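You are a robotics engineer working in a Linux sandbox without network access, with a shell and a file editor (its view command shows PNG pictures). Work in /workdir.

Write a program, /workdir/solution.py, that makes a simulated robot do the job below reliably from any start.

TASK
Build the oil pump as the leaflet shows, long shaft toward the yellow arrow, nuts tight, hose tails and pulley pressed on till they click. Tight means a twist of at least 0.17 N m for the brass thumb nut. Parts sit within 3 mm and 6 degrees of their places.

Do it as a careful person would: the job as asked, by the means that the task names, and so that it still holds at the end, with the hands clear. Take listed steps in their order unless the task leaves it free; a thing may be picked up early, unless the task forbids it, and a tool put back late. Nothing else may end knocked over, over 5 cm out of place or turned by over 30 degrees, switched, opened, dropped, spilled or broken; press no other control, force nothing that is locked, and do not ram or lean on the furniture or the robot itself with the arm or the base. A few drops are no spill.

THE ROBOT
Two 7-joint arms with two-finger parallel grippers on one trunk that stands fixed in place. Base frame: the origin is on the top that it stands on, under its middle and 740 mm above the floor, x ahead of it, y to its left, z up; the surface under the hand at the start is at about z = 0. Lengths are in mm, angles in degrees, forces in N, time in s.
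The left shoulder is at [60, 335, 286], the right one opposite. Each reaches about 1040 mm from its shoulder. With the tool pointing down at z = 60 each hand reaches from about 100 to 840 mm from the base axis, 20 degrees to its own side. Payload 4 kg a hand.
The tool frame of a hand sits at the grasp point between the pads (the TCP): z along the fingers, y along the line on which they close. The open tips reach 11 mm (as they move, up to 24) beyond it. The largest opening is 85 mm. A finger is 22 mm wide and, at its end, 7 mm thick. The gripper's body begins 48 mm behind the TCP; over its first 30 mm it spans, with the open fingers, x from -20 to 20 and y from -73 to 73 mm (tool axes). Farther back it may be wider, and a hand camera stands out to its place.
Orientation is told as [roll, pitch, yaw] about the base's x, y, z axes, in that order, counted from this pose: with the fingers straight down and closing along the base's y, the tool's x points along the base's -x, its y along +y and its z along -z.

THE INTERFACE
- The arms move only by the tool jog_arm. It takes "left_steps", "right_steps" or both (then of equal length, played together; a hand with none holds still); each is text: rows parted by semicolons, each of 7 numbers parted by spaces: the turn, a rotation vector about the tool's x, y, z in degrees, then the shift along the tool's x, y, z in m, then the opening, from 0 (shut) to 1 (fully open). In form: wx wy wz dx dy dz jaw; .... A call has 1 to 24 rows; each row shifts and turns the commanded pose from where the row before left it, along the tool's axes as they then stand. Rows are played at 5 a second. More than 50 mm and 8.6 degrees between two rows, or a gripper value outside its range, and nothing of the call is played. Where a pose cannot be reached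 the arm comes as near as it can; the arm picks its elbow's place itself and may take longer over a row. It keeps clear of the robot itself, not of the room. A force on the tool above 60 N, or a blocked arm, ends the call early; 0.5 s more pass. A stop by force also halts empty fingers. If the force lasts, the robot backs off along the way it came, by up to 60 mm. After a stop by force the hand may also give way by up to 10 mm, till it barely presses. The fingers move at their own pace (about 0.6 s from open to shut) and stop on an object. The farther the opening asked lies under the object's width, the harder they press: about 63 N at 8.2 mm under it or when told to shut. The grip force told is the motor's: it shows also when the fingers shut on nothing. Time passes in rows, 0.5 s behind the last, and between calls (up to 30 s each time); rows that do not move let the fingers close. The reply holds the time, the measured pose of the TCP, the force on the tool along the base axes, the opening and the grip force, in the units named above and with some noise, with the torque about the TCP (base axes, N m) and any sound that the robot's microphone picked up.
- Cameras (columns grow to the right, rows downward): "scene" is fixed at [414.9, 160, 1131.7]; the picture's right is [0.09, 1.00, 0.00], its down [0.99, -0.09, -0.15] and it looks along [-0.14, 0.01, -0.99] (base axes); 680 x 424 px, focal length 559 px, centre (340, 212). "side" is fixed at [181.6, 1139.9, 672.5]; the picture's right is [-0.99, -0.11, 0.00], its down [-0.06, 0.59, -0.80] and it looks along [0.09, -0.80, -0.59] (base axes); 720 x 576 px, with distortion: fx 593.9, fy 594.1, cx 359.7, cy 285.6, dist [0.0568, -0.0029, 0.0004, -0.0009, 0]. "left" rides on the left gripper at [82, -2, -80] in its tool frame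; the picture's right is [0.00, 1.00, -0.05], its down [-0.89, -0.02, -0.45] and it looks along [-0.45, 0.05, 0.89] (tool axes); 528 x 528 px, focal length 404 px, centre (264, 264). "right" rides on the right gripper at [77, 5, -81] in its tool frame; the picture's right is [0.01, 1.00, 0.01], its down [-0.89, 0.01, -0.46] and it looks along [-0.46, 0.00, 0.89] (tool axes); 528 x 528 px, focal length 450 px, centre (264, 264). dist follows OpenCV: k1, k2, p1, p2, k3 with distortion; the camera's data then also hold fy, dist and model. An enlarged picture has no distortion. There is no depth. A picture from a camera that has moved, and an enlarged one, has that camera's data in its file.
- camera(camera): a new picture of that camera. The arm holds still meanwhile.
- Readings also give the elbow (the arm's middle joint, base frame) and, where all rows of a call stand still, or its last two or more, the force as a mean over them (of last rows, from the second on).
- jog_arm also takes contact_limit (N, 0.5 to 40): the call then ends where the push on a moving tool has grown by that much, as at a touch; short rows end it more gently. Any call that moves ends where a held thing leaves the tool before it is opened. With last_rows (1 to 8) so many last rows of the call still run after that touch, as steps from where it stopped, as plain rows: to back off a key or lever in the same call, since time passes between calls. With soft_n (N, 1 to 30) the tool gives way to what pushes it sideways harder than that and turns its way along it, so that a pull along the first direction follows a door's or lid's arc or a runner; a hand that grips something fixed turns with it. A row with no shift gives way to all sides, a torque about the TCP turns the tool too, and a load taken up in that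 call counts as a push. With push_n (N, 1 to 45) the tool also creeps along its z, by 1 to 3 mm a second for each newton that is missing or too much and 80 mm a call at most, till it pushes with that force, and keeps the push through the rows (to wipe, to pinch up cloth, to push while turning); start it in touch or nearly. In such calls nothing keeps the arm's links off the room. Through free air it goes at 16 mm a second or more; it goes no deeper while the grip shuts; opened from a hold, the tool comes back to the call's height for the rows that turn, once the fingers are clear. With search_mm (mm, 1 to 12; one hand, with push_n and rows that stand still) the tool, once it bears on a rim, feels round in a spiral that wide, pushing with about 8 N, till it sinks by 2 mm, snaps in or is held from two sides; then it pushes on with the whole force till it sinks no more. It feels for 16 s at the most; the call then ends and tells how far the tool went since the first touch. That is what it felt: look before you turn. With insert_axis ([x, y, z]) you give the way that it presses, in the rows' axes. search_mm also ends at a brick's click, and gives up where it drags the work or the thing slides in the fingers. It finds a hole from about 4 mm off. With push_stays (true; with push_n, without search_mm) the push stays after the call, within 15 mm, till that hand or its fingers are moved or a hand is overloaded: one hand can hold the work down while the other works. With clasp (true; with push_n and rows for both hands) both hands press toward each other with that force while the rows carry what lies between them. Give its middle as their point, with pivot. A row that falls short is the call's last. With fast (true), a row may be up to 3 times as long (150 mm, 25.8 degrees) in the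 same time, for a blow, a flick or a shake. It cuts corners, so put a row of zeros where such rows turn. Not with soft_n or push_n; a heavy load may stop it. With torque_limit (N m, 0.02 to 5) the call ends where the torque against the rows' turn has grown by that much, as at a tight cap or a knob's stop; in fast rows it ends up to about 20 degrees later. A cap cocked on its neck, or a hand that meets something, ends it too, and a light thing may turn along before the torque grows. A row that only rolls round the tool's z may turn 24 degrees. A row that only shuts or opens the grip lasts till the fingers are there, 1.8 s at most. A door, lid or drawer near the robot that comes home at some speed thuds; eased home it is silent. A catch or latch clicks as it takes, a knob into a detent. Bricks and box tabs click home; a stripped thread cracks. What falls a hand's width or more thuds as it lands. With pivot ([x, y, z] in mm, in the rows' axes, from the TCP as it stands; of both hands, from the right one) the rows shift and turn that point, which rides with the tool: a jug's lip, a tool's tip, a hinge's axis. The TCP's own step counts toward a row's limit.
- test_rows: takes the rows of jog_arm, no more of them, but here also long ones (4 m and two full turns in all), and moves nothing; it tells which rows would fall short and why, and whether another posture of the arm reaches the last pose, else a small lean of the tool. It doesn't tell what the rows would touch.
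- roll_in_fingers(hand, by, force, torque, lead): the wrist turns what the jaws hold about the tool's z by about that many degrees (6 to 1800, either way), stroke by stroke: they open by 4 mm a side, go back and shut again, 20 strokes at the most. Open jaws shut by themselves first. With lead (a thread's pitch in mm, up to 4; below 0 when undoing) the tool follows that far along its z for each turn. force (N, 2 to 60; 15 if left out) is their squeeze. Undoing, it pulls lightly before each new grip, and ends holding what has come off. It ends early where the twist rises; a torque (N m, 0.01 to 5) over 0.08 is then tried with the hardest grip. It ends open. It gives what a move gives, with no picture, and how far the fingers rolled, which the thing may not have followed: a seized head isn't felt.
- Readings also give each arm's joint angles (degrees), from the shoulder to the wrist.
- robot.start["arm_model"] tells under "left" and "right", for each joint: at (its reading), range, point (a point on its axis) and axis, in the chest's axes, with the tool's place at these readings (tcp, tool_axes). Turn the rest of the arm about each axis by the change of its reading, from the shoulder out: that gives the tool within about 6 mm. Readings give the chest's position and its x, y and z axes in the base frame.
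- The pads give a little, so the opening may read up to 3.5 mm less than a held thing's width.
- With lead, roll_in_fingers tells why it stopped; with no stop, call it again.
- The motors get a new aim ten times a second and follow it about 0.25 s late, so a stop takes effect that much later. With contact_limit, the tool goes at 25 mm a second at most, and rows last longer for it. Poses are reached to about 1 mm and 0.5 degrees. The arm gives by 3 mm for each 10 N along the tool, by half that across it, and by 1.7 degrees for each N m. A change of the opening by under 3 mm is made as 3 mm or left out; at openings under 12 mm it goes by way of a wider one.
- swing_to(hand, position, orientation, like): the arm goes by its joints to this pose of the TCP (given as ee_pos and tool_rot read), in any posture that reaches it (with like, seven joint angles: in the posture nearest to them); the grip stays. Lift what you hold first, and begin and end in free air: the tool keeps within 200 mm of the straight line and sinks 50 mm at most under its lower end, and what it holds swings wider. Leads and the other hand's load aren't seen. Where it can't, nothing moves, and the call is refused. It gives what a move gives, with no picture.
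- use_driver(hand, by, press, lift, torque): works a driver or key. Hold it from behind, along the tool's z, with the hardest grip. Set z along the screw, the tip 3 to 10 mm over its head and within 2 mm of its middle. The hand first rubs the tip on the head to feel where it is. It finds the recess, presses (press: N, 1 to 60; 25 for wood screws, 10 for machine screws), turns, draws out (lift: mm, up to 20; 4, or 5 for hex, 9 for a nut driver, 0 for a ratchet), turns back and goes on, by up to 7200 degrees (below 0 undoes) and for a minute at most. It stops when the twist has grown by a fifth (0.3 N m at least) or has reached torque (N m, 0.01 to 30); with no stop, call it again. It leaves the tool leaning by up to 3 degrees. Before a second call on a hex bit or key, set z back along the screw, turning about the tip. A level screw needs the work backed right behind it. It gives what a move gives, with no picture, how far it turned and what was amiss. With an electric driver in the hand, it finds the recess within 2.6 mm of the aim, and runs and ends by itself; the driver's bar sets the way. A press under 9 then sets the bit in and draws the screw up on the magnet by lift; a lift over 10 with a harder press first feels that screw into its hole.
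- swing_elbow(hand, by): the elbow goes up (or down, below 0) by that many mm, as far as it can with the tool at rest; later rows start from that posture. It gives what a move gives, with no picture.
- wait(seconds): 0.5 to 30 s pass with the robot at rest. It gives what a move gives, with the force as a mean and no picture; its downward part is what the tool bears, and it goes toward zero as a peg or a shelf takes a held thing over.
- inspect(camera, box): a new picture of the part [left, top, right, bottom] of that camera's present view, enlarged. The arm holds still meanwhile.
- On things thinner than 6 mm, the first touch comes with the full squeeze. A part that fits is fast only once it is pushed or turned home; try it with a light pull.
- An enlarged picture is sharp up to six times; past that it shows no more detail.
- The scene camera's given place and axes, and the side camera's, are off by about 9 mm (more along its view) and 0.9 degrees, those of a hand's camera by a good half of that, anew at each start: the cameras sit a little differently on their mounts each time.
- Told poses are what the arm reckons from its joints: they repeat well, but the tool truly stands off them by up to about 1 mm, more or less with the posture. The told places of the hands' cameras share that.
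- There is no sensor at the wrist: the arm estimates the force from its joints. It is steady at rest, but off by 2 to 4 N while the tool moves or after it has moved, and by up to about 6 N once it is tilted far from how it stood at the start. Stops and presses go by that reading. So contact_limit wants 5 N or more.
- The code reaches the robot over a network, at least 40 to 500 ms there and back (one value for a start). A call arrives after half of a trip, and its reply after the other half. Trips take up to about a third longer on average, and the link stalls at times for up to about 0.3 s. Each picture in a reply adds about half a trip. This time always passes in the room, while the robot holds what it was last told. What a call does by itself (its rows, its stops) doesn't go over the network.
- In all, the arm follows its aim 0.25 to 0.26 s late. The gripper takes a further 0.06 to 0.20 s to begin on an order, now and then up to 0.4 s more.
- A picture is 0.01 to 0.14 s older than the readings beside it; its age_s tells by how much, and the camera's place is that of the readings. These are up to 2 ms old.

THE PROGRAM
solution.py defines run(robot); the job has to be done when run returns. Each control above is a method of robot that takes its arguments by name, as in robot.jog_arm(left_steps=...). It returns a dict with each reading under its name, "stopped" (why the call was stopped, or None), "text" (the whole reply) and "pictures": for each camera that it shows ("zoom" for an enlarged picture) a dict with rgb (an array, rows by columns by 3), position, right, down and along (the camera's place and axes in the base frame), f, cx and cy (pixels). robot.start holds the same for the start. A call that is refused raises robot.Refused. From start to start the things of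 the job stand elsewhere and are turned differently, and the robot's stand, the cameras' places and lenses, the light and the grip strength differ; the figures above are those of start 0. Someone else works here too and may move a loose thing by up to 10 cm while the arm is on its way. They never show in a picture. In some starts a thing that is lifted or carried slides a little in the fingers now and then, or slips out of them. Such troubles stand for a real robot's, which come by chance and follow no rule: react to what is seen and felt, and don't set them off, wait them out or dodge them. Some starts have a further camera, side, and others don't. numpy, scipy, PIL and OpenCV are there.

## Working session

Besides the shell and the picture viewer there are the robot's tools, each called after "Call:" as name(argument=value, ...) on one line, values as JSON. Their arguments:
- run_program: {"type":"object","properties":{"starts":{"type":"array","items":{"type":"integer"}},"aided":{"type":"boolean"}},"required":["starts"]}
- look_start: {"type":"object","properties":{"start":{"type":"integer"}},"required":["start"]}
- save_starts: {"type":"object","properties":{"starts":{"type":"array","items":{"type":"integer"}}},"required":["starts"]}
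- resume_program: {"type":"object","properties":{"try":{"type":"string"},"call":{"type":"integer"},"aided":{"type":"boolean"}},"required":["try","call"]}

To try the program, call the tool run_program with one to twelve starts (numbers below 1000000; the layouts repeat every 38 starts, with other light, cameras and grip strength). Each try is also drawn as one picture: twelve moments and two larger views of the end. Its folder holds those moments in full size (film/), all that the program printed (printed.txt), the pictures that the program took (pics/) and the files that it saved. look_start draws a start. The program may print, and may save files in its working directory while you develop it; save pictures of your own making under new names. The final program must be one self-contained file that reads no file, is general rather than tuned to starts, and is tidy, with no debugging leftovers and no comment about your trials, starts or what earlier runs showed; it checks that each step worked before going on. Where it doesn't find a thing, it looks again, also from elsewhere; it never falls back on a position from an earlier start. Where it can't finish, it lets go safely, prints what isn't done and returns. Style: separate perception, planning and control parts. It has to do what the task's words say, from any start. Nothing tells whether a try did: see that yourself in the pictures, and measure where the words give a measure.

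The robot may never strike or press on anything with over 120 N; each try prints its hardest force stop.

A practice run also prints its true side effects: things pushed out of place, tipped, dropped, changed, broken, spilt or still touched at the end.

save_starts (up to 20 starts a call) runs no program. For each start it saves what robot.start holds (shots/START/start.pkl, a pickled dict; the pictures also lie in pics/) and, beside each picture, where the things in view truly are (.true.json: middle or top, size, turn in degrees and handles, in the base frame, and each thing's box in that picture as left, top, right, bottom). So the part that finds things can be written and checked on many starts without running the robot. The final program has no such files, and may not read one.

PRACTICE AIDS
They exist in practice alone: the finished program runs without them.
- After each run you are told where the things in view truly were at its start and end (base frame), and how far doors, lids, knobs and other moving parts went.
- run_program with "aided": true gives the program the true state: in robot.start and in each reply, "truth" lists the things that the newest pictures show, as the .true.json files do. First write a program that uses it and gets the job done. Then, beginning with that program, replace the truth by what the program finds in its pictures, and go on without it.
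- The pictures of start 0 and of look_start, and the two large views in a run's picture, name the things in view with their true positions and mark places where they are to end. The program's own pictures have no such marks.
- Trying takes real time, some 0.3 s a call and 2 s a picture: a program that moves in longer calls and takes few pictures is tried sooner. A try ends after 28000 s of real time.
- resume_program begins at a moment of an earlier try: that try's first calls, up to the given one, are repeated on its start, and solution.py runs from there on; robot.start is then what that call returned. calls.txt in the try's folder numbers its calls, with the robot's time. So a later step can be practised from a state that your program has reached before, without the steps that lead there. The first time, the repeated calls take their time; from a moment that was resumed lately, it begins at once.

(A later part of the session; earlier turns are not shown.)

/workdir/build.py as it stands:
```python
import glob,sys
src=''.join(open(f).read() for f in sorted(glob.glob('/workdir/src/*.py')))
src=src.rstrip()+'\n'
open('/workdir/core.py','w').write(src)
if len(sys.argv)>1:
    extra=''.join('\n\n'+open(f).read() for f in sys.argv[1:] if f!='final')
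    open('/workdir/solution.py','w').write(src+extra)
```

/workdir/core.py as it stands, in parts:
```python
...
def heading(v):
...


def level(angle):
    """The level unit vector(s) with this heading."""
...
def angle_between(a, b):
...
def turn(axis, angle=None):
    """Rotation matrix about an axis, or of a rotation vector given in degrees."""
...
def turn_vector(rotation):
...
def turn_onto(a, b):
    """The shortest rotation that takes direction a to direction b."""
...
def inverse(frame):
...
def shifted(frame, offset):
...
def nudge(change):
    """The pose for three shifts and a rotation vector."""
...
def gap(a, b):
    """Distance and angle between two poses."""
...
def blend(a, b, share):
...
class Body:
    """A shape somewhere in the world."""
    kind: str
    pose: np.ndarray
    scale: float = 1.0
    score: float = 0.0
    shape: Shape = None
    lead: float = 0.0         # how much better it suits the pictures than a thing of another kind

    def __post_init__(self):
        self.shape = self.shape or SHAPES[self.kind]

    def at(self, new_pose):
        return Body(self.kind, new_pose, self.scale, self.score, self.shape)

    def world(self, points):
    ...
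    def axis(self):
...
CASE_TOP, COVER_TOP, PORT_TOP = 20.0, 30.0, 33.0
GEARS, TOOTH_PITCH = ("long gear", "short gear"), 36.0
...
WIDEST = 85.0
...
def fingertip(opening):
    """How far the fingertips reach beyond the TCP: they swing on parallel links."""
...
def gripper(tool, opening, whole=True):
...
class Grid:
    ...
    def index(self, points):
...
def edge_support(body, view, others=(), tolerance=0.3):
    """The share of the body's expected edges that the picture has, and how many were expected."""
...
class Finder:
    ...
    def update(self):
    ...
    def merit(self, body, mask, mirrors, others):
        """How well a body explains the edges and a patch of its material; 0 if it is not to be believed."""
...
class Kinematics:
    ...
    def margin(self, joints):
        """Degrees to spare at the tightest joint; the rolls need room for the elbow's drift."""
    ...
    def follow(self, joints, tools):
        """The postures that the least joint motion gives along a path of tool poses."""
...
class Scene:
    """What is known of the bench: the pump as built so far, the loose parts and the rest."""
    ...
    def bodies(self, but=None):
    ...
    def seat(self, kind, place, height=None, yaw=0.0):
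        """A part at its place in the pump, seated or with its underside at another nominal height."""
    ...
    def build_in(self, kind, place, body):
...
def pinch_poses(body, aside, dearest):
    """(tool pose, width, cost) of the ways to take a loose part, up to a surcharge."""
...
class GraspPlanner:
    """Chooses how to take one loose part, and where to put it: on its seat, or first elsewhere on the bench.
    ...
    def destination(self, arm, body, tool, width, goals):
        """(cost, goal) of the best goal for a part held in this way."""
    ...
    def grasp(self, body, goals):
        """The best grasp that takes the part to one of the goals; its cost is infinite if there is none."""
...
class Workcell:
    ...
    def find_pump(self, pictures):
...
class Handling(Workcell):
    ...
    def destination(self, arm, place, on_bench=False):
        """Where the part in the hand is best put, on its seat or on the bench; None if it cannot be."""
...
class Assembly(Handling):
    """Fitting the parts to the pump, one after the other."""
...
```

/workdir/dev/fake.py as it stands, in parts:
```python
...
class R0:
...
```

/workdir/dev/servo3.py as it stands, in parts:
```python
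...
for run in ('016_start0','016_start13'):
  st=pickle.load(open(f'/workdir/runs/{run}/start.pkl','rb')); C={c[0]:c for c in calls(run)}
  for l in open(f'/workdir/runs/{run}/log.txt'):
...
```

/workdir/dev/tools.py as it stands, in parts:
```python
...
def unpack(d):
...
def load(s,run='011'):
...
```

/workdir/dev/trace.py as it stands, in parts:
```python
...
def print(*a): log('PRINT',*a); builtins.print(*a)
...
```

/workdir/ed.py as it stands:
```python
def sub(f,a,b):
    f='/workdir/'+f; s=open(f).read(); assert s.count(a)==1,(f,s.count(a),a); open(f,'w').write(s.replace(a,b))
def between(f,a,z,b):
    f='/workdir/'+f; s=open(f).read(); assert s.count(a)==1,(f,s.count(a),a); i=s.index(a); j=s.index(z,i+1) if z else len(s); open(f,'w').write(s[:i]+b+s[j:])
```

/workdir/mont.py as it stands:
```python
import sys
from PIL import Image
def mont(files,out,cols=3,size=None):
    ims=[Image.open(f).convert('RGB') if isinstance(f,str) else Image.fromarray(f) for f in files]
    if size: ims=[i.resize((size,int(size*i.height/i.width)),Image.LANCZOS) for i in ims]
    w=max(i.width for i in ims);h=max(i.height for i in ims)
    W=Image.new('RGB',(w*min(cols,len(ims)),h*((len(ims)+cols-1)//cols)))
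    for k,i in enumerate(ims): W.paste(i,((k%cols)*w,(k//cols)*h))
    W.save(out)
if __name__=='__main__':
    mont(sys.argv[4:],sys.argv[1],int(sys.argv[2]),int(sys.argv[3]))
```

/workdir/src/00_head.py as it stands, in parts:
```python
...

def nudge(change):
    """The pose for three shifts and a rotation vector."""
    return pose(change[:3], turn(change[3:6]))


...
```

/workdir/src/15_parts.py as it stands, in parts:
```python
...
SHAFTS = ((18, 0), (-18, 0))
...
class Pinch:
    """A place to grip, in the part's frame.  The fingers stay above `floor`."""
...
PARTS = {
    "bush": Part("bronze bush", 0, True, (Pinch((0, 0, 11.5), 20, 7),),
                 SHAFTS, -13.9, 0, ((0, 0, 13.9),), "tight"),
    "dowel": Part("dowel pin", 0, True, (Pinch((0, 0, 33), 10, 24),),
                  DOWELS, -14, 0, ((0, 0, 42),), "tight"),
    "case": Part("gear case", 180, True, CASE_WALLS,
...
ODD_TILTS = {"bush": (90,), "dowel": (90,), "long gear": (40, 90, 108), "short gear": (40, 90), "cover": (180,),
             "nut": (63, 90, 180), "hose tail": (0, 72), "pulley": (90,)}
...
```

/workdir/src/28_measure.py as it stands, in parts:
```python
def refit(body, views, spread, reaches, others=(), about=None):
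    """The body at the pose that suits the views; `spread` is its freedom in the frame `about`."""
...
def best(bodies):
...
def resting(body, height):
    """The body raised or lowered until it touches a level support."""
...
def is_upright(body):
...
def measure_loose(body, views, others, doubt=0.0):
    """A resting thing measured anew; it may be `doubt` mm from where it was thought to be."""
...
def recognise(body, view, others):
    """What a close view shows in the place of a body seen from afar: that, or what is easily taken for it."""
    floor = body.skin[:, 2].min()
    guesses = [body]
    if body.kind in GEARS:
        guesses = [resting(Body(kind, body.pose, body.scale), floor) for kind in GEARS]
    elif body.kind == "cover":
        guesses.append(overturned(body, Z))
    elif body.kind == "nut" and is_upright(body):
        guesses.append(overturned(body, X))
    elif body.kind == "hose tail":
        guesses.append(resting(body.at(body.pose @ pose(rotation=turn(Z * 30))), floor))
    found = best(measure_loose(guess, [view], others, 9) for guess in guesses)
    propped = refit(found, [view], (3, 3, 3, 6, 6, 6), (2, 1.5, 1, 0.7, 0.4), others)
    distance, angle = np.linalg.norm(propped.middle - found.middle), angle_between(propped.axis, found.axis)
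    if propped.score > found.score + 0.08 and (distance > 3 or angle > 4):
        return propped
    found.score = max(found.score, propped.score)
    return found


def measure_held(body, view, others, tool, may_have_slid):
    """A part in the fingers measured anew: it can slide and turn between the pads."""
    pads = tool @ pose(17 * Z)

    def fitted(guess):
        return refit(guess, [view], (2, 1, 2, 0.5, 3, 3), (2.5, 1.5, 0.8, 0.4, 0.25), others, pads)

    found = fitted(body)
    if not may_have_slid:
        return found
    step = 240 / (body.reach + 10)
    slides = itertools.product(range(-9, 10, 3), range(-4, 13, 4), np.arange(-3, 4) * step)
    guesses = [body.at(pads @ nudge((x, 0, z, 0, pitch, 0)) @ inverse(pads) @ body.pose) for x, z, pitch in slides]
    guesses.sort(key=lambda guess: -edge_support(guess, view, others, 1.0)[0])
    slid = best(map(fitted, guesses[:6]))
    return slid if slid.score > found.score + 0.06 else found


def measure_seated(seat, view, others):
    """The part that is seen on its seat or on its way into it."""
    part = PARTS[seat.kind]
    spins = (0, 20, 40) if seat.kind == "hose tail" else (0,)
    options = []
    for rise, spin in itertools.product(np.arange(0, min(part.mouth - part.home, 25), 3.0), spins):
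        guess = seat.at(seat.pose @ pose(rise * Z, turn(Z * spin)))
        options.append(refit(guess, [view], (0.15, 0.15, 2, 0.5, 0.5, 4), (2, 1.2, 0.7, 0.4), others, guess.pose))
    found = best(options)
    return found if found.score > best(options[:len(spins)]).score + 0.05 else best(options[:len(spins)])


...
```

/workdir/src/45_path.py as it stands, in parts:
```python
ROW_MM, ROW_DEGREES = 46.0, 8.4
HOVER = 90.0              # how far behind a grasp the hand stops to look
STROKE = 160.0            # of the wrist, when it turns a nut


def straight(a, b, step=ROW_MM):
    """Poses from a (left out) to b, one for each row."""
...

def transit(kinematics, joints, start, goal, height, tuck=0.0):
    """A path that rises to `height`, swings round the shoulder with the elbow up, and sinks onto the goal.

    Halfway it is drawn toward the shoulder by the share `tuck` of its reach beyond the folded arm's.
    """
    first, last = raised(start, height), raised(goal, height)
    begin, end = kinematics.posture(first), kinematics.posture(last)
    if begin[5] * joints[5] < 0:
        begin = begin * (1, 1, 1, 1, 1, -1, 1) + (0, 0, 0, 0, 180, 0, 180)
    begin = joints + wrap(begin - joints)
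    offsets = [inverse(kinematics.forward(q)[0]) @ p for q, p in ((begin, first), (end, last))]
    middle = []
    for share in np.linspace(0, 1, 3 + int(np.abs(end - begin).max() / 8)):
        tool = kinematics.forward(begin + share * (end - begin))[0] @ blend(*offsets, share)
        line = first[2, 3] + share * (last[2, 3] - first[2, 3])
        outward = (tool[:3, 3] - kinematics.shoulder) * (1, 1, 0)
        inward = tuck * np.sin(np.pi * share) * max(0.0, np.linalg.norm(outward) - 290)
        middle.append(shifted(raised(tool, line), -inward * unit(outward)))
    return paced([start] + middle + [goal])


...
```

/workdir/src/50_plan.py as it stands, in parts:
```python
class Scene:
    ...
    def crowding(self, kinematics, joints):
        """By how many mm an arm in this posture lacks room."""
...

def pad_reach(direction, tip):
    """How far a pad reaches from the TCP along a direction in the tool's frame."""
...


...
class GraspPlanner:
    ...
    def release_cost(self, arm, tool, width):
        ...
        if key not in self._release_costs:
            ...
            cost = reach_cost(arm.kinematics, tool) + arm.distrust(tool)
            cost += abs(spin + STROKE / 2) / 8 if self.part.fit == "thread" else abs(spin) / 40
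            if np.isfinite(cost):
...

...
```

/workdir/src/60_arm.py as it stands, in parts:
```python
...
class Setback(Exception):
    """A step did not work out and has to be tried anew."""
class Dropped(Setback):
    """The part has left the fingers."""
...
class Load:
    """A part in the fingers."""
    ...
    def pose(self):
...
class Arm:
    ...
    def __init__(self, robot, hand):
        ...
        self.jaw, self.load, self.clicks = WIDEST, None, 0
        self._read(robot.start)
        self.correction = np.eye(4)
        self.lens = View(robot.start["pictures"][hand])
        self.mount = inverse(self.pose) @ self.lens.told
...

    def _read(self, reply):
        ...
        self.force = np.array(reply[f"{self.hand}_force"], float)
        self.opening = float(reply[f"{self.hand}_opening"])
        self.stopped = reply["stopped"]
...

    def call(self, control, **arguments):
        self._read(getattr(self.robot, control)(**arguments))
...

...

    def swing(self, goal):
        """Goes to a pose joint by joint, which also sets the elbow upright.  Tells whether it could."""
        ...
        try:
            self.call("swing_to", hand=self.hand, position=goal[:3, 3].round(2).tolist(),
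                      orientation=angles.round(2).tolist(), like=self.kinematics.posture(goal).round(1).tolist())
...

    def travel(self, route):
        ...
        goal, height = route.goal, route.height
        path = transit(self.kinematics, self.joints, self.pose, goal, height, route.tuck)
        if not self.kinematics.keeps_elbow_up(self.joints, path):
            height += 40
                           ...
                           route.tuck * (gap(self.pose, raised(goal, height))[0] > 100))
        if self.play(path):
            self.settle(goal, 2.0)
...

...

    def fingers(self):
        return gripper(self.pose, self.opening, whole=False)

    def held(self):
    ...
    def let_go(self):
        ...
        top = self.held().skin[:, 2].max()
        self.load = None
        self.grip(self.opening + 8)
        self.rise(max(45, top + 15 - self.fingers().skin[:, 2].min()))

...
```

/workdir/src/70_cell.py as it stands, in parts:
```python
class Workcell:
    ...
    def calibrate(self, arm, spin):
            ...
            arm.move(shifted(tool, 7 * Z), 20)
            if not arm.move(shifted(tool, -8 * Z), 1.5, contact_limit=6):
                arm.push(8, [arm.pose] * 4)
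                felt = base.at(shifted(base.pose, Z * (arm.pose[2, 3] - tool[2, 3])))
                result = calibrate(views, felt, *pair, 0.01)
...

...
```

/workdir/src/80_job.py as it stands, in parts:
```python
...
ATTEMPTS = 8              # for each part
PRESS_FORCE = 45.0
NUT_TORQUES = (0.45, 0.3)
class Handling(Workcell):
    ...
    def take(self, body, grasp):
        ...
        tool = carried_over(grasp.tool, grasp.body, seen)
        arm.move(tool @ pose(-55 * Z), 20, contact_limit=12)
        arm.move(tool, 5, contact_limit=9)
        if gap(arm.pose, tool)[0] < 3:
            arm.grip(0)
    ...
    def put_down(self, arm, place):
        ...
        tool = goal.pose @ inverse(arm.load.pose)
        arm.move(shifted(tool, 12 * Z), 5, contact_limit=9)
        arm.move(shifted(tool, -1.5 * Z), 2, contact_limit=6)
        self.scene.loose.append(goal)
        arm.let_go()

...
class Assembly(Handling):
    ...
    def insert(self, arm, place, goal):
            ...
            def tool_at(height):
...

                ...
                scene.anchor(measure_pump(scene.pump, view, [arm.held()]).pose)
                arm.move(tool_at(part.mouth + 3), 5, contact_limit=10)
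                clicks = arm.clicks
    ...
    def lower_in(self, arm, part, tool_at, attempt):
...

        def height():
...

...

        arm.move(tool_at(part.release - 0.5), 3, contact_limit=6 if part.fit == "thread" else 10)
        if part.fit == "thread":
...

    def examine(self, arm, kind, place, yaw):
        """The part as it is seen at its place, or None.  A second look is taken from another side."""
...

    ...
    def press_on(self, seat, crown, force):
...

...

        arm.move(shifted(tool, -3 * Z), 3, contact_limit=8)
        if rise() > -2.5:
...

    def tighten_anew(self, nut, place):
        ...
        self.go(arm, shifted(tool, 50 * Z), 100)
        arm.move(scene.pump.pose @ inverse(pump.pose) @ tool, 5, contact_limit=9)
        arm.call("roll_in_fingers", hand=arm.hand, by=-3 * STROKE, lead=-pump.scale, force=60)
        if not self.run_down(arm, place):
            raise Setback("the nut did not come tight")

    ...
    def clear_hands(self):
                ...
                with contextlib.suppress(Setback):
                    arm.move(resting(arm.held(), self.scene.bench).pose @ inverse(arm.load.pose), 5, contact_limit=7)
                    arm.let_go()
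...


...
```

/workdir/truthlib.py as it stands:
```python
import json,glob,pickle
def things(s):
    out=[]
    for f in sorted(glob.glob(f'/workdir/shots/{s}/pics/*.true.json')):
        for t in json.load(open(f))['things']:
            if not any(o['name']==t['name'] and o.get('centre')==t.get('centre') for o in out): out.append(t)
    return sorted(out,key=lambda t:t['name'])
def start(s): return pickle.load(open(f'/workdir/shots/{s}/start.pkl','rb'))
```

```bash
cd /workdir
python3 - <<'EOF'
from ed import *
f='src/60_arm.py'
sub(f,"""        self._read(robot.start)
        self.correction""","""        self._read(robot.start)
        self.aim = self.pose      # the commanded pose, from which the tool hangs as on a spring
        self.correction""")
sub(f,"""        self.opening = float(""","""        self.moment = np.array(reply[f"{self.hand}_moment"], float)
        self.opening = float(""")
between(f,"    def call(self, control","    def swing(self, goal)",'''    def call(self, control, path=(), **arguments):
        """Gives an order that moves the aim along a path, and notices if the part in the fingers gets lost."""
        self._read(getattr(self.robot, control)(**arguments))
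        if self.stopped:
            self.aim = nearest_on(path, self.pose) if "line" in self.stopped else self.pose
        elif path:
            self.aim = path[-1]
        if self.load and self.opening < self.load.width - 2.5:
            load, self.load = self.load, None
            self.grip(0)
            if self.opening < 3:
                raise Dropped(load.body.at(self.pose @ load.pose))
            self.load = Load(load.body, load.bias, self.opening)

    def play(self, poses, **options):
        """Aims at one tool pose after the other, one to a row.  Tells whether all rows were played."""
        for k in range(0, len(poses), 24):
            path, rows = [self.aim] + poses[k:k + 24], []
            for a, b in itertools.pairwise(path):
                step = inverse(a) @ b
                numbers = (*turn_vector(step[:3, :3]), *step[:3, 3] / 1000, self.jaw / WIDEST)
                rows.append(" ".join(f"{number:.6f}" for number in numbers))
            self.call("jog_arm", path, **{f"{self.hand}_steps": "; ".join(rows)}, **options)
            if self.stopped or max(gap(self.pose, self.aim)) > 15:
                return False
        return True

    def reckon(self):
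        """In free air the tool is at its aim but for a little play; this keeps the two from drifting apart."""
        self.aim = blend(self.aim, self.pose, 0.4 if max(gap(self.aim, self.pose)) < 1.5 else 1.0)

    def move(self, goal, step=ROW_MM):
        self.play(straight(self.aim, goal, step) + [goal])
        self.reckon()

    def approach(self, goal, step, force):
        """Moves toward a pose until a touch of this force.  Tells whether it got there."""
        return self.play(straight(self.aim, goal, step), contact_limit=force) and gap(self.pose, goal)[0] < 2.5

    def rest(self):
        self.call("wait", seconds=0.5)

''')
sub(f,'''self.call("swing_to", hand''','''self.call("swing_to", [self.aim, goal], hand''')
sub(f,"transit(self.kinematics, self.joints, self.pose, goal, height, route.tuck)","transit(self.kinematics, self.joints, self.aim, goal, height, route.tuck)")
sub(f,"transit(self.kinematics, self.joints, self.pose, goal, height,\n","transit(self.kinematics, self.joints, self.aim, goal, height,\n")
between(f,"        if self.play(path):","    def fingers(self)",'''        arrived = self.play(path + [goal])
        self.reckon()
        if arrived and max(gap(self.aim, goal)) > 2:
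            self.move(goal, 12)
        return gap(self.pose, goal)[0] < 5

    def grip(self, opening):
        self.jaw = float(np.clip(opening, 0, WIDEST))
        self.play([self.aim])

    def rise(self, distance):
        self.move(shifted(self.pose, distance * Z), 20)

    def relax(self):
        """Takes all force off the tool."""
        if max(gap(self.aim, self.pose)) > 1:
            self.play(straight(self.aim, self.pose, 8))

    def wiggle(self, centre, radius, swing):
        """Bears down lightly while the tool circles, and swings to and fro about a point."""
        start = shifted(self.aim, Z * (self.pose[2, 3] - self.aim[2, 3]))
        tools = [shifted(spun(start, centre, swing * np.sin(2 * phase)), radius * np.sin(phase) * level(344 * phase))
                 for phase in np.linspace(0, np.pi, 24)]
        self.play([bearing_down(self.kinematics, tool, 3) for tool in tools])
        self.relax()

    def press(self, force, done):
        """Presses straight down ever harder, up to this force, until `done()`; then eases off."""
        self.relax()
        start, idle, trim = self.pose, self.force, np.zeros(3)
        for _ in range(20):
            push, moved = self.force - idle, (self.pose - start)[:3, 3]
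            if done() or push[2] > force or np.linalg.norm(self.force) > 52:
                break
            trim += (0.4 * (push - np.clip(push, -1, 1)) - 0.5 * moved) * (1, 1, 0)
            lead = self.pose[2, 3] - self.aim[2, 3] + min(4.0, 1.2 + (force - push[2]) / 3)
            self.play([bearing_down(self.kinematics, shifted(start, trim + moved * Z), lead)] * 2)
        self.relax()

    def roll(self, angle, step=ROLL_DEGREES, **options):
        """Turns the tool about its own axis.  Tells whether it got all the way."""
        angles = np.linspace(0, angle, 1 + int(np.ceil(abs(angle) / step)))[1:]
        return self.play([self.aim @ pose(rotation=turn(Z * part)) for part in angles], **options)

''')
sub(f,"""        self.load = None
        self.grip(self.opening + 8)""","""        self.relax()
        self.load = None
        self.grip(self.opening + 8)""")
f='src/45_path.py'
sub(f,"ROW_MM, ROW_DEGREES = 46.0, 8.4","ROW_MM, ROW_DEGREES, ROLL_DEGREES = 46.0, 8.4, 20.0")
sub(f,"STROKE = 160.0            # of the wrist, when it turns a nut\n","")
sub(f,"def transit(",'''def spun(tool, centre, angle):
    """A pose turned about the vertical through a point."""
    return pose(centre, turn(Z * angle)) @ shifted(tool, -centre)


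def nearest_on(path, tool):
    between = [blend(a, b, share) for a, b in itertools.pairwise(path) for share in np.linspace(0, 1, 21)]
    return min(between, key=lambda other: np.hypot(*gap(other, tool)))


def bearing_down(kinematics, tool, lead):
    """The aim, so many mm lower, with which a tool presses straight down: the arm gives outward as well as up."""
    outward = (tool[:3, 3] - kinematics.shoulder) * (1, 1, 0)
    return shifted(tool, -lead * (Z + outward / max(1100.0, np.linalg.norm(outward) / 0.42)))


def transit(''')
f='src/50_plan.py'
sub(f,"abs(spin + STROKE / 2) / 8","abs(spin + 60) / 12")
sub(f,"def pad_reach(",'''def plan_stroke(scene, arm, tool):
    """How far back and how far forward the hand is free to roll about its own axis from this pose."""
    kinematics, ends = arm.kinematics, []
    crowded = max(10.0, scene.crowding(kinematics, arm.joints) + 5)
    for way in (-10, 10):
        joints, angle = arm.joints, 0
        while abs(angle) < 300:
            rolled = tool @ pose(rotation=turn(Z * (angle + way)))
            joints, hand = kinematics.follow(joints, [rolled])[0], gripper(rolled, 33)
            if (kinematics.margin(joints) < min(-5.0, kinematics.margin(arm.joints) - 2) or abs(joints[2]) > 40
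                    or scene.crowding(kinematics, joints) > crowded or min(map(hand.clearance, scene.fixed)) < 12):
                break
            angle += way
        ends.append(angle)
    return ends


def pad_reach(''')
f='src/70_cell.py'
sub(f,"""            if not arm.move(shifted(tool, -8 * Z), 1.5, contact_limit=6):
                arm.push(8, [arm.pose] * 4)
""","""            if not arm.approach(shifted(tool, -8 * Z), 1.5, 6):
                arm.press(6, lambda: arm.pose[2, 3] < tool[2, 3] - 8)
""")
f='src/80_job.py'
sub(f,"PRESS_FORCE = 45.0","PRESS_FORCE = 43.0")
sub(f,"""        arm.move(tool @ pose(-55 * Z), 20, contact_limit=12)
        arm.move(tool, 5, contact_limit=9)
""","""        arm.approach(tool @ pose(-55 * Z), 20, 12)
        arm.approach(tool, 5, 9)
""")
sub(f,"""        arm.move(shifted(tool, 12 * Z), 5, contact_limit=9)
        arm.move(shifted(tool, -1.5 * Z), 2, contact_limit=6)
""","""        arm.approach(shifted(tool, 12 * Z), 5, 9)
        arm.approach(shifted(tool, -2.5 * Z), 2, 6)
""")
sub(f,"arm.move(tool_at(part.mouth + 3), 5, contact_limit=10)","arm.approach(tool_at(part.mouth + 3), 5, 10)")
between(f,"        arm.move(tool_at(part.release - 0.5)","    def examine(",'''        low_enough = {"loose": part.home + 1.5, "thread": part.mouth - 2.5}.get(part.fit, part.mouth - 3)
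        arm.approach(tool_at(part.release - 1.5), 3, 8)
        for radius in (2.5, 4, 5.5):
            if height() < low_enough or part.fit != "loose" and radius > 2.5 and height() < part.mouth - 0.7:
                break
            arm.wiggle(arm.held().middle, radius, {TOOTH_PITCH: 20, 180: 2, 360: 2}.get(part.period, 0))
            arm.approach(shifted(arm.pose, Z * (part.release - 1.5 - height())), 3, 8)
        if part.fit in ("tight", "snap"):
            arm.press(PRESS_FORCE if height() < part.mouth + 0.5 + attempt else 15, pressed)
        return height() < low_enough + 0.5 + attempt

    def run_down(self, arm, place):
        """Starts the nut in the fingers on its stud, screws it down and leaves it.  Tells whether it came tight."""
        centre, start = arm.held().middle, arm.pose
        forward = plan_stroke(self.scene, arm, start)[1]
        arm.play([bearing_down(arm.kinematics, spun(start, centre, -angle), 2)
                  for angle in np.arange(0, min(forward, 190) + 1, 8)])
        arm.relax()
        arm.load = None
        return self.tighten(arm, place)

    def tighten(self, arm, place):
        """Turns the nut between the fingers, stroke by stroke, until the twist rises twice in a row."""
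        pump, width, tight = self.scene.pump, 25 * self.scene.pump.scale, False
        arm.grip(width + 8)
        arm.move(pose(pump.world((*place, COVER_TOP + 12)) + fingertip(width) * Z,
                      turn_onto(arm.aim[:3, 2], -Z) @ arm.aim[:3, :3]), 5)
        back, forward = plan_stroke(self.scene, arm, arm.aim)
        stroke = np.clip(forward - back - 20, 40, 280)
        arm.roll(back)
        for turned in np.arange(0, 10 * 360, stroke):
            torque, begin = NUT_TORQUES[int(turned > 7 * 360)], arm.aim
            arm.grip(0)
            if not arm.roll(stroke, torque_limit=torque):
                tight = not arm.roll(20, 2, torque_limit=torque)
            arm.grip(width + 8)
            if tight:
                break
            arm.roll(20 - (heading((inverse(begin) @ arm.aim)[:, 0]) + 20) % 360)
            if max(gap(arm.aim, begin)) > 0.5:
                arm.move(begin)
        arm.rise(45)
        return tight

''')
sub(f,"arm.move(shifted(tool, -3 * Z), 3, contact_limit=8)","arm.approach(shifted(tool, -3 * Z), 3, 8)")
sub(f,"""        arm.move(scene.pump.pose @ inverse(pump.pose) @ tool, 5, contact_limit=9)
        arm.call("roll_in_fingers", hand=arm.hand, by=-3 * STROKE, lead=-pump.scale, force=60)
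        if not self.run_down(arm, place):
""","""        if not arm.approach(scene.pump.pose @ inverse(pump.pose) @ tool, 5, 9):
            arm.rise(50)
            raise Setback("the fingers did not get round the nut")
        back, forward = plan_stroke(scene, arm, arm.aim)
        arm.roll(forward)
        arm.grip(0)
        arm.roll(back - forward)
        if not self.tighten(arm, place):
""")
sub(f,"arm.move(resting(arm.held(), self.scene.bench).pose @ inverse(arm.load.pose), 5, contact_limit=7)","arm.approach(resting(arm.held(), self.scene.bench).pose @ inverse(arm.load.pose), 5, 7)")
f='src/28_measure.py'
between(f,"    found = fitted(body)\n","def measure_seated",'''    def merit(guess):
        return guess.score - 0.05 - 0.012 * np.linalg.norm(guess.middle - body.middle)

    if not may_have_slid:
        return fitted(body)
    kept = refit(body, [view], (0.05, 1, 0.1, 0.5, 0.1, 3), (1.2, 0.7, 0.4, 0.25), others, pads)
    step = 240 / (body.reach + 10)
    slides = itertools.product(range(-9, 10, 3), range(-4, 13, 2), np.arange(-3, 4) * step)
    guesses = [body.at(pads @ nudge((x, 0, z, 0, pitch, 0)) @ inverse(pads) @ body.pose) for x, z, pitch in slides]
    guesses.sort(key=lambda guess: -edge_support(guess, view, others, 1.0)[0] if kept.score < 0.75 else 0)
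    slid = max(map(fitted, [body] + guesses[:8 * (kept.score < 0.75)]), key=merit)
    return slid if merit(slid) > kept.score else kept


''')
EOF
grep -n "arm.push\|settle\|contact_limit" src/*.py; python3 build.py dev/log.py dev/trace.py; cat dev/tools.py | head -64; cat dev/fake.py
```

```text
src/45_path.py:13:    """Resamples a dense path into rows, with a short last one to settle on."""
src/60_arm.py:92:        return self.play(straight(self.aim, goal, step), contact_limit=force) and gap(self.pose, goal)[0] < 2.5
import pickle,glob,sys,time
sys.path.insert(0,'/workdir')
from mont import mont
from core import *
import copy
np.set_printoptions(suppress=True,linewidth=200)
def moved(v,p):
    w=copy.copy(v); w.pose=p; return w
def draw(v,bodies,others=(),im=None,col=(255,0,0),up=1):
    im=cv2.resize(v.rgb,None,fx=up,fy=up,interpolation=cv2.INTER_CUBIC) if im is None else im
    for b in bodies:
        rows=visible_edges(b,v,[o for o in others if o is not b])
        for u in (v.project(b.world(rows[:,:3]))+.5)*up-.5: cv2.circle(im,(int(round(u[0]*16)),int(round(u[1]*16))),14,col,-1,cv2.LINE_AA,4)
    return im
def all_rows(shape,eye):
    h=shape.hides; shape.hides=lambda p,e,g=0:np.zeros(len(p),bool)
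    r=shape.outline(eye); shape.hides=h
    return r
def fit_dims(build,dims,pairs,pose_spread,reaches,sig=1.5,shared=None,quiet=False):
    """dims: dict; pairs: [(body,view)], each with own camera nudge (about the body)"""
    names=list(dims); d=np.array([dims[n] for n in names],float); d0=d.copy(); pairs=list(pairs); nd=len(d)
    acc=np.zeros((len(pairs),6)); ps=np.array(pose_spread,float)
    for reach in reaches:
        sh=build(**dict(zip(names,d))); shs=[build(**dict(zip(names,d+1e-4*e))) for e in np.eye(nd)]
        Js=[];O=[];M=[]
        for i,(b,v) in enumerate(pairs):
            b=Body(b.kind,b.pose,b.scale,0,sh); pairs[i]=(b,v)
            eye=b.local(v.eye); rows=all_rows(sh,eye); ok=~sh.hides(rows[:,:3],eye)&v.shows(v.project(b.world(rows[:,:3])),3)
            px,n=edge_pixels(b,v,rows[ok]); span=max(2,reach*v.pixels_per_mm(b.middle))
            o,s=edges_across(v,px,n,span); J=np.zeros((len(px),nd+6*len(pairs)))
            for k in range(nd):
                r2=all_rows(shs[k],eye)
                if len(r2)==len(rows): J[:,k]=((v.project(b.world(r2[ok,:3]))-px)*n).sum(1)/1e-4*sig
            for k in range(6): J[:,nd+6*i+k]=((v.project(b.at(b.pose@nudge(np.eye(6)[k]*1e-3)).world(rows[ok,:3]))-px)*n).sum(1)/1e-3*ps[k]
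            Js.append(J/span);O.append(o/span);M.append(clarity(s)*np.sqrt(s/(s[:,:1]+1e-6)))
        J=np.vstack(Js);O=np.vstack(O);M=np.vstack(M);ch=np.zeros(J.shape[1])
        for w in (.7,.55,.45,.35,.3,.25):
            W=M/(1+((O-(J@ch)[:,None])/w)**2)**2;p=W.argmax(1)[:,None];W=np.take_along_axis(W,p,1)[:,0]/(2*w)**2;T=np.take_along_axis(O,p,1)[:,0]
            ch=np.linalg.solve(J.T*W@J+np.eye(len(ch)),J.T@(W*T)-np.r_[(d-d0)/sig,(acc/ps).ravel()])
        d=d+ch[:nd]*sig; c=ch[nd:].reshape(-1,6)*ps; acc+=c
        sh=build(**dict(zip(names,d)))
        pairs=[(Body(b.kind,b.pose@nudge(x),b.scale,0,sh),v) for (b,v),x in zip(pairs,c)]
    if not quiet: print({n:round(float(x),2) for n,x in zip(names,d)},np.round([edge_support(b,v)[0] for b,v in pairs],2))
    return dict(zip(names,d)),pairs
from truthlib import *
def unpack(d):
    v=View.__new__(View); v.rgb=cv2.imdecode(d['rgb'],1); v.f=d['f']; v.centre=d['centre']; v.told=d['told']; v.pose=d['pose']; v.radial=0.; v._smooth={}
    v.usable=np.unpackbits(d['usable'])[:v.rgb.shape[0]*v.rgb.shape[1]].reshape(v.rgb.shape[:2]).astype(bool); return v
def truth_bodies(T,scene):
    out=[]
    for t in T:
        kind=[k for k,p in PARTS.items() if p.name==t['name']]+(['block'] if t['name']=='parts block' else [])
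        if not kind: continue
        k=kind[0]; R=turn(Z*(t['yaw']+(180 if k=='cover' else 0)))@turn(Y*t['tilt'])
        b=Body(k,pose(t['centre'],R)@pose(-SHAPES[k].middle*scene.pump.scale),scene.pump.scale)
        low=b.skin[:,2].min()-scene.bench
        out.append(resting(b,scene.bench+(0 if low<3 else 5 if k=='dowel' else 6*b.scale)))
    return out
SH=[np.array([60,335,286.]),np.array([60,-335,286.])]
def load(s,run='011'):
    D=pickle.load(open(f'/workdir/runs/{run}_start{s}/data.pkl','rb'))
    scene=Scene(Body('base',*D['pump']),SH); scene.relief.height=D['height']
    return scene,[unpack(d) for d in D['views']],truth_bodies(things(s%38),scene),D
S11=[2,3,5,10,11,13,18,19,24,25,34,36]
# kinematic stand-in: exercises planning code offline
import sys; sys.path.insert(0,'/workdir'); sys.path.insert(0,'/workdir/dev')
from tools import *
from truthlib import *
class R0:
    Refused=KeyError
    def __init__(s,n): s.start=start(n)
if __name__=='__main__':
  for n in range(38):
    t=time.time(); c=Workcell(R0(n))
    try: c.find_pump()
    except AttributeError: print(n,'needs look'); continue
    o=[]
    for a in c.arms.values():
        tp=touch_pose(c.scene,a.kinematics,8.)
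        ps=calibration_poses(c.scene,a.kinematics)
        o.append((None if tp is None else round(angle_between(tp[:3,2],-Z)),[(round(float(reach_cost(a.kinematics,p)),0),round(c.scene.crowding(a.kinematics,a.kinematics.posture(p)))) for p in ps]))
    print(n,c.scene.pump.pose[:2,3],o,round(time.time()-t,1))
def staged(s):
    c=Assembly(R0(s)); scene,V,T,D=load(s); c.scene=scene; scene.loose=T
    for v in V:
        bare=bare_bench(v,scene.relief.likely_bench(scene.bench)); scene.relief.carve(v,bare|v.cover([scene.pump]+T,12)&v.usable,scene.bench,2)
    for a in c.arms.values(): a.pump_pose=scene.pump.pose
    c.search=lambda *a:None; c.V=V
    return c
```

```bash
cd /workdir && cat >> dev/fake.py <<'EOF'
def B(t): return Body(t[0],t[1],t[2],t[3])
def put_state(c,S):
    sc=c.scene=Scene(B(S['pump']),[a.kinematics.shoulder for a in c.arms.values()]) if c.scene is None else c.scene
    sc.pump=B(S['pump']); sc.loose=[B(t) for t in S['loose']]; sc.upset=set(S['upset']); sc.fitted={}
    for (k,p),f in S['fitted'].items(): sc.build_in(k,p,sc.seat(k,p,yaw=heading(f[:,0])))
def restore(run,n):
    """the job as it was at the last part begun at or before call n"""
    d=f'/workdir/runs/{run}/'; r=R0.__new__(R0); r.start=pickle.load(open(d+'start.pkl','rb')); c=Assembly(r)
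    f=[f for f in sorted(glob.glob(d+'s[0-9]*.pkl'),key=num) if num(f)<=n][-1]; S=pickle.load(open(f,'rb'))
    if 'centre' in S: c.scene=Scene(Body('base',S['centre'],.96),[a.kinematics.shoulder for a in c.arms.values()])
    else:
        for a in c.arms.values(): a.move=lambda *x:None; a.look=lambda a=a:a.lens
        c.find_pump(r.start['pictures'])
    put_state(c,S); c.scene.relief.height=S['height'].astype(float); c.scene.relief.bench=S['bench']
    for h,v in S['arms'].items(): vars(c.arms[h]).update(v); c.arms[h].aim=c.arms[h].pose
    c.last_used=c.arms[S['last']]; c.search=lambda *a:None
    return c
def num(f): return int(f.split('/')[-1][1:].split('_')[0])
def kept(run,tag): return [(num(f),pickle.load(open(f,'rb'))) for f in sorted(glob.glob(f'/workdir/runs/{run}/k*_{tag}.pkl'),key=num)]
EOF
sed -n 1,88p src/22_bench.py | grep -n "class Relief" -A 22; cat > dev/q1.py <<'EOF'
from fake import *
c=restore('014_start4',205); sc=c.scene
b=resting(Body('dowel',pose((400,300,0),turn(Z*20)@turn(Y*90)),sc.pump.scale),sc.bench)
g=GraspPlanner(sc,c.ready_arms,b,(-52,0))
print([(round(angle_between(t[:3,2],-Z)),round(angle_between(t[:3,2],-b.axis)),round(x)) for t,w,x in pinch_poses(b,(-9,9),0)])
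print(g.grasp(b,g.seat_goals).cost)
EOF
cd dev; export OMP_NUM_THREADS=1; python3 q1.py
```

```text
36:class Relief:
37-    """How high whatever stands on the bench can be at most: every line of sight to bare bench is free."""
38-    CELL = 10.0
39-    TOP = 500.0           # this high means a wall, or unknown
40-    TALLEST = 300.0       # of things that stand on the bench
41-
42-    def __init__(self, centre):
43-        self.grid = Grid(self.CELL)
44-        self.height = np.full(self.grid.shape, self.TOP)
45-        self.near_pump = abs(np.linalg.norm(self.grid.xy - centre[:2], axis=-1) - 180) < 60
46-        self.bench = self.near_pump
47-        self._room = None
48-
49-    @property
50-    def bare(self):
51-        return self.height == 0
52-
53-    def likely_bench(self, z):
54-        return self.grid.points(z)[self.bare if self.bare.sum() > 500 else self.near_pump]
55-
56-    def carve(self, view, free, z, doubt):
57-        """Lowers the relief to the lines of sight through the free pixels, less a rim of `doubt` mm."""
58-        density = view.f / np.linalg.norm(view.at_height(view.centre, z) - view.eye)
[(0, 90, 7), (15, 105, 8), (30, 120, 8), (45, 135, 8), (60, 150, 8), (60, 150, 8), (45, 135, 8), (30, 120, 8), (15, 105, 8), (0, 90, 7)]
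inf
```

```bash
cd /workdir && python3 - <<'EOF'
from ed import *
sub('src/15_parts.py',"Pinch((0, 0, 33), 10, 24)","Pinch((0, 0, 34), 10, 16)")
EOF
python3 build.py; cat > dev/q1.py <<'EOF'
from fake import *
at={'bush':70,'dowel':152,'long gear':213,'short gear':231,'cover':250,'nut':330,'hose tail':438,'pulley':499}
for kind,tilts in ODD_TILTS.items():
  c=restore('014_start10',max(at[kind],100)); sc=c.scene
  for tilt in tilts:
    b=resting(Body(kind,pose((400,-180,0),turn(Z*20)@turn(Y*tilt)),sc.pump.scale),sc.bench)
    sc.loose=[b]; out=[]; t=time.time()
    for step in range(4):
        g=GraspPlanner(sc,c.ready_arms,b,PARTS[kind].places[-1]); r=g.grasp(b,g.seat_goals)
        if r.cost<300: out.append('direct %.0f tilt %.0f skew %.0f'%(r.cost,angle_between(r.tool[:3,2],-Z),angle_between(r.tool[:3,2],-r.body.axis))); break
        r=g.grasp(b,g.bench_goals)
        if np.isinf(r.cost): out.append('NONE'); break
        b=g.destination(r.arm,r.body,r.tool,r.width,g.bench_goals)[1]; sc.loose=[b]; out.append('-> %.0f (%.0f)'%(angle_between(b.axis,Z),r.cost))
    print(kind,tilt,out,round(time.time()-t))
EOF
cd dev; export OMP_NUM_THREADS=1; python3 q1.py
```

```text
bush 90 ['-> 90 (592)', '-> 90 (590)', '-> 90 (590)', '-> 90 (590)'] 43
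dowel 90 ['direct 93 tilt 30 skew 60'] 1
long gear 40 ['direct 37 tilt 10 skew 30'] 1
long gear 90 ['direct 87 tilt 30 skew 60'] 1
long gear 108 ['direct 209 tilt 33 skew 75'] 1
short gear 40 ['direct 39 tilt 10 skew 30'] 1
short gear 90 ['direct 93 tilt 30 skew 60'] 1
cover 180 ['NONE'] 0
nut 63 ['-> 0 (85)', 'direct 27 tilt 0 skew 0'] 9
nut 90 ['-> 0 (127)', 'direct 27 tilt 0 skew 0'] 12
nut 180 ['-> 90 (661)', '-> 0 (140)', 'direct 27 tilt 0 skew 0'] 27
hose tail 0 ['direct 22 tilt 0 skew 0'] 1
hose tail 72 ['direct 63 tilt 27 skew 45'] 2
pulley 90 ['direct 82 tilt 30 skew 60'] 1
```

```bash
cd /workdir && python3 - <<'EOF'
from ed import *
sub('src/15_parts.py',"(Pinch((0, 0, 11.5), 20, 7),),\n                 SHAFTS","(Pinch((0, 0, 11.5), 20, 7), Pinch((0, 0, 9), 20, 1.5, surcharge=90)),\n                 SHAFTS")
f='src/28_measure.py'
sub(f,"""    propped = refit(found""","""    if found.score < 0.6 and (not is_upright(body) or PARTS[body.kind].period >= 180):
        found = best([found] + [measure_loose(body.at(spun(body.pose, body.middle, angle)), [view], others, 14)
                                for angle in range(-20, 21, 4)])
    propped = refit(found""")
s=open('src/45_path.py').read(); a=s.index('def spun('); b=s.index('def nearest_on')
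sub('src/45_path.py',s[a:b],''); sub('src/00_head.py',"def nudge(",s[a:b]+"def nudge(")
EOF
python3 build.py; cd dev; export OMP_NUM_THREADS=1; sed -i 's/in ODD_TILTS.items()/in list(ODD_TILTS.items())[:1]/' q1.py; python3 q1.py; cat > q2.py <<'EOF'
from fake import *
np.set_printoptions(precision=1)
for run in sys.argv[1:]:
  c=restore(run,999)
  for n,d in kept(run,'loose'):
    if d['r'][3]>.7: continue
    put_state(c,d); b=B(d['b']); o=[x for x in c.scene.bodies() if x.kind!=b.kind or np.linalg.norm(x.middle-b.middle)>3]
    r=recognise(b,unpack(d['view']),o); print(run,n,b.kind,'%.2f -> %.2f'%(d['r'][3],r.score),r.middle-b.middle,round(gap(r.pose,b.pose)[1]))
  last=None
  for n,d in kept(run,'held'):
    if last is None or n-last>9 or d['b'][0]!=lk: last=n; lk=d['b'][0]; continue
    last=None
    put_state(c,d); b=B(d['b']); t=d['tool']; r=measure_held(b,unpack(d['view']),[c.scene.pump],t,True)
    print(n,b.kind[:4],'%.2f>%.2f'%(d['r'][3],r.score),(r.middle-b.middle)@t[:3,:3],end='; ')
  print()
EOF
python3 q2.py 014_start1 014_start4 014_start0 014_start10
```

```text
bush 90 ['-> 0 (215)', 'direct 26 tilt 0 skew 0'] 14
014_start1 210 dowel 0.22 -> 0.27 [ 1.9 -8.5  0. ] 16
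014_start1 232 dowel 0.46 -> 0.73 [ 0.4 -0.8 -0. ] 3
014_start1 245 dowel 0.38 -> 0.45 [ 2.9 -1.4 -0. ] 4
014_start1 257 dowel 0.46 -> 0.46 [ 3.7  9.2 -0. ] 0
014_start1 286 dowel 0.34 -> 0.34 [4.3 0.  0. ] 0
014_start1 295 dowel 0.51 -> 0.52 [-0.3  0.5  0. ] 6
76 bush 0.92>0.92 [ 0.4 -0.1  1.6]; 99 bush 0.91>0.91 [ 0.   0.7 -0. ]; 123 dowe 0.86>0.86 [ 0.  -0.6 -0.3]; 152 dowe 0.56>0.56 [7.4 0.1 4.5]; 184 dowe 0.80>0.77 [0.  0.6 0.1]; 226 dowe 0.65>0.65 [0.1 0.1 1. ]; 239 dowe 0.69>0.68 [-3.9  0.2 -0.5]; 280 dowe 0.63>0.64 [-0.5 -0.3 -0.1]; 
014_start4 234 dowel 0.28 -> 0.79 [1.3 0.1 0. ] 0
014_start4 243 dowel 0.32 -> 0.37 [ -1.3 -14.2  -0. ] 0
014_start4 259 dowel 0.68 -> 0.68 [-0.3 -0.3 -0. ] 0
014_start4 272 dowel 0.40 -> 0.43 [ 1.  -2.6 -0. ] 3
014_start4 285 dowel 0.68 -> 0.68 [ 0.6  0.4 -0. ] 0
014_start4 298 dowel 0.70 -> 0.70 [0.3 0.3 0. ] 1
014_start4 311 dowel 0.40 -> 0.67 [ 0.5 -0.6  0. ] 0
014_start4 325 dowel 0.40 -> 0.45 [-0.   1.5  0. ] 4
014_start4 338 dowel 0.39 -> 0.45 [0.2 0.8 0. ] 3
014_start4 351 dowel 0.68 -> 0.68 [0.7 0.3 0. ] 0
014_start4 364 dowel 0.69 -> 0.69 [ 0.9  0.3 -0. ] 0
014_start4 390 dowel 0.44 -> 0.44 [ 0.2 -1.1 -0. ] 4
014_start4 403 dowel 0.69 -> 0.69 [ 0.9 -0.3  0. ] 0
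014_start4 442 dowel 0.68 -> 0.68 [ 0.6  0.3 -0. ] 0
014_start4 468 dowel 0.40 -> 0.45 [ 0.7 -0.9 -0. ] 3
014_start4 507 dowel 0.40 -> 0.71 [ 1.  -0.1 -0. ] 0
78 bush 0.91>0.91 [0.  0.3 0.1]; 123 bush 0.90>0.91 [ 0.  -0.3  0. ]; 148 dowe 0.60>0.49 [ 0.  -0.1  0. ]; 187 dowe 0.79>0.77 [-0.   0.5 -0.1]; 215 dowe 0.75>0.74 [ 0. -0.  0.]; 228 dowe 0.75>0.74 [0.  0.1 0.1]; 266 dowe 0.79>0.79 [-0.   0.4 -0. ]; 279 dowe 0.82>0.82 [-0.  -0.1 -0.1]; 292 dowe 0.84>0.83 [ 0.  -0.1  0.1]; 305 dowe 0.75>0.74 [ 0.  -0.3  0.1]; 319 dowe 0.80>0.78 [-0.   0.4 -0.1]; 332 dowe 0.79>0.77 [-0.  -0.2 -0.1]; 345 dowe 0.85>0.83 [-0.  -0.1 -0.1]; 358 dowe 0.82>0.82 [-0.3 -0.  -0.2]; 371 dowe 0.84>0.84 [-0.4 -0.1 -0. ]; 384 dowe 0.77>0.77 [ 0.1 -0.2  0.3]; 397 dowe 0.77>0.78 [-0.1 -0.  -0.5]; 410 dowe 0.75>0.76 [ 0.  -0.2  0.1]; 423 dowe 0.82>0.82 [0.2 0.3 0.4]; 436 dowe 0.85>0.84 [ 0.  -0.4  0.1]; 449 dowe 0.79>0.74 [ 0.  -0.1  0. ]; 462 dowe 0.81>0.80 [ 0.  -0.2  0. ]; 475 dowe 0.85>0.85 [-0.5 -0.1  0.2]; 488 dowe 0.83>0.83 [-0.  0. -0.]; 501 dowe 0.82>0.82 [-0.  -0.1 -0. ]; 514 dowe 0.83>0.80 [ 0.  -0.1  0.1]; 
014_start0 236 cover 0.66 -> 0.66 [ 0.  -0.7 -0.1] 0
88 bush 0.86>0.86 [-0.1  0.  -0.2]; 110 bush 0.86>0.87 [ 0.1 -0.1  0.2]; 132 dowe 0.84>0.85 [ 1.7 -0.2 -1.3]; 162 dowe 0.75>0.75 [-0.5 -0.7 -0.1]; 192 case 0.89>0.89 [-0.2 -0.1 -0. ]; 209 long 0.77>0.73 [ 0.  -0.5 -0.1]; 226 shor 0.78>0.78 [0.4 0.2 0.2]; 243 cove 0.51>0.51 [-0.3  0.1 -0.5]; 261 nut 0.83>0.82 [-0.  -0.2 -0.1]; 289 nut 0.87>0.85 [ 0.  -0.1  0.1]; 315 nut 0.83>0.81 [-0.1 -0.1 -0.2]; 342 nut 0.87>0.85 [-0.  -0.2 -0.1]; 368 hose 0.71>0.72 [ 0.8 -0.2 -0.1]; 390 hose 0.60>0.57 [-0.  -0.1 -0.1]; 408 hose 0.68>0.69 [ 0.2 -0.2  0.3]; 428 pull 0.85>0.85 [ 0.1 -0.   0.2]; 
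014_start10 215 long gear 0.57 -> 0.57 [0.  3.1 0. ] 0
014_start10 253 cover 0.66 -> 0.66 [-1.5 -0.  -0.1] 0
86 bush 0.91>0.91 [-0.2  0.1 -0.3]; 110 bush 0.86>0.86 [-0.2  0.  -0.4]; 134 dowe 0.70>0.70 [ 0.6 -0.6 -0.4]; 161 dowe 0.69>0.69 [ 1.2 -0.2 -1.4]; 206 case 0.79>0.80 [ 0.6 -0.5 -0.1]; 224 long 0.70>0.71 [-0.6  0.2 -0. ]; 243 shor 0.81>0.81 [-0.1 -0.4 -0.5]; 262 cove 0.59>0.59 [-0.2 -0.3 -0.2]; 282 nut 0.82>0.80 [-0.  -0.4 -0.1]; 302 nut 0.85>0.83 [ 0.  -0.1  0. ]; 340 nut 0.83>0.83 [-0.6 -0.  -0. ]; 368 nut 0.87>0.87 [-0.6 -0.  -0.6]; 396 nut 0.87>0.86 [ 0.  -0.1  0.1]; 413 nut 0.84>0.84 [-0.  -0.4 -0.1]; 450 hose 0.74>0.75 [0.1 0.5 0.2]; 474 hose 0.76>0.76 [-0.   0.4 -0.2]; 489 hose 0.66>0.66 [ 0.4 -0.6 -0.4]; 512 pull 0.87>0.87 [-0. -0.  0.]; 
```

```bash
cd /workdir && python3 - <<'EOF'
from ed import *
f='src/28_measure.py'
between(f,"    kept = refit(body","def measure_seated",'''    sight = pose(body.middle, turn_onto(tool[:3, 2], body.middle - view.eye) @ tool[:3, :3])
    kept = refit(body, [view], (1, 1, 0.03, 0.5, 0.1, 0.5), (1.2, 0.7, 0.4, 0.25), others, sight)
    guesses = [body]
    if kept.score < 0.75:
        slides = itertools.product(range(-9, 10, 3), range(-4, 13, 2), np.arange(-3, 4) * 240 / (body.reach + 10))
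        moved = [body.at(pads @ nudge((x, 0, z, 0, pitch, 0)) @ inverse(pads) @ body.pose) for x, z, pitch in slides]
        guesses += sorted(moved, key=lambda guess: -edge_support(guess, view, others, 1.0)[0])[:8]
    slid = max(map(fitted, guesses), key=merit)
    return slid if merit(slid) > kept.score or np.linalg.norm((kept.middle - body.middle) @ tool[:3, ::2]) > 1 else kept


''')
EOF
python3 build.py; python3 -c "
from mont import mont
mont(['runs/014_start1/d%s_dowel_loose.jpg'%n for n in ('245','286','257','210')]+['runs/014_start4/d%s_dowel_loose.jpg'%n for n in ('272','390','243','259')],'v/a.png',4,320)"
```

```text
(no output)
```

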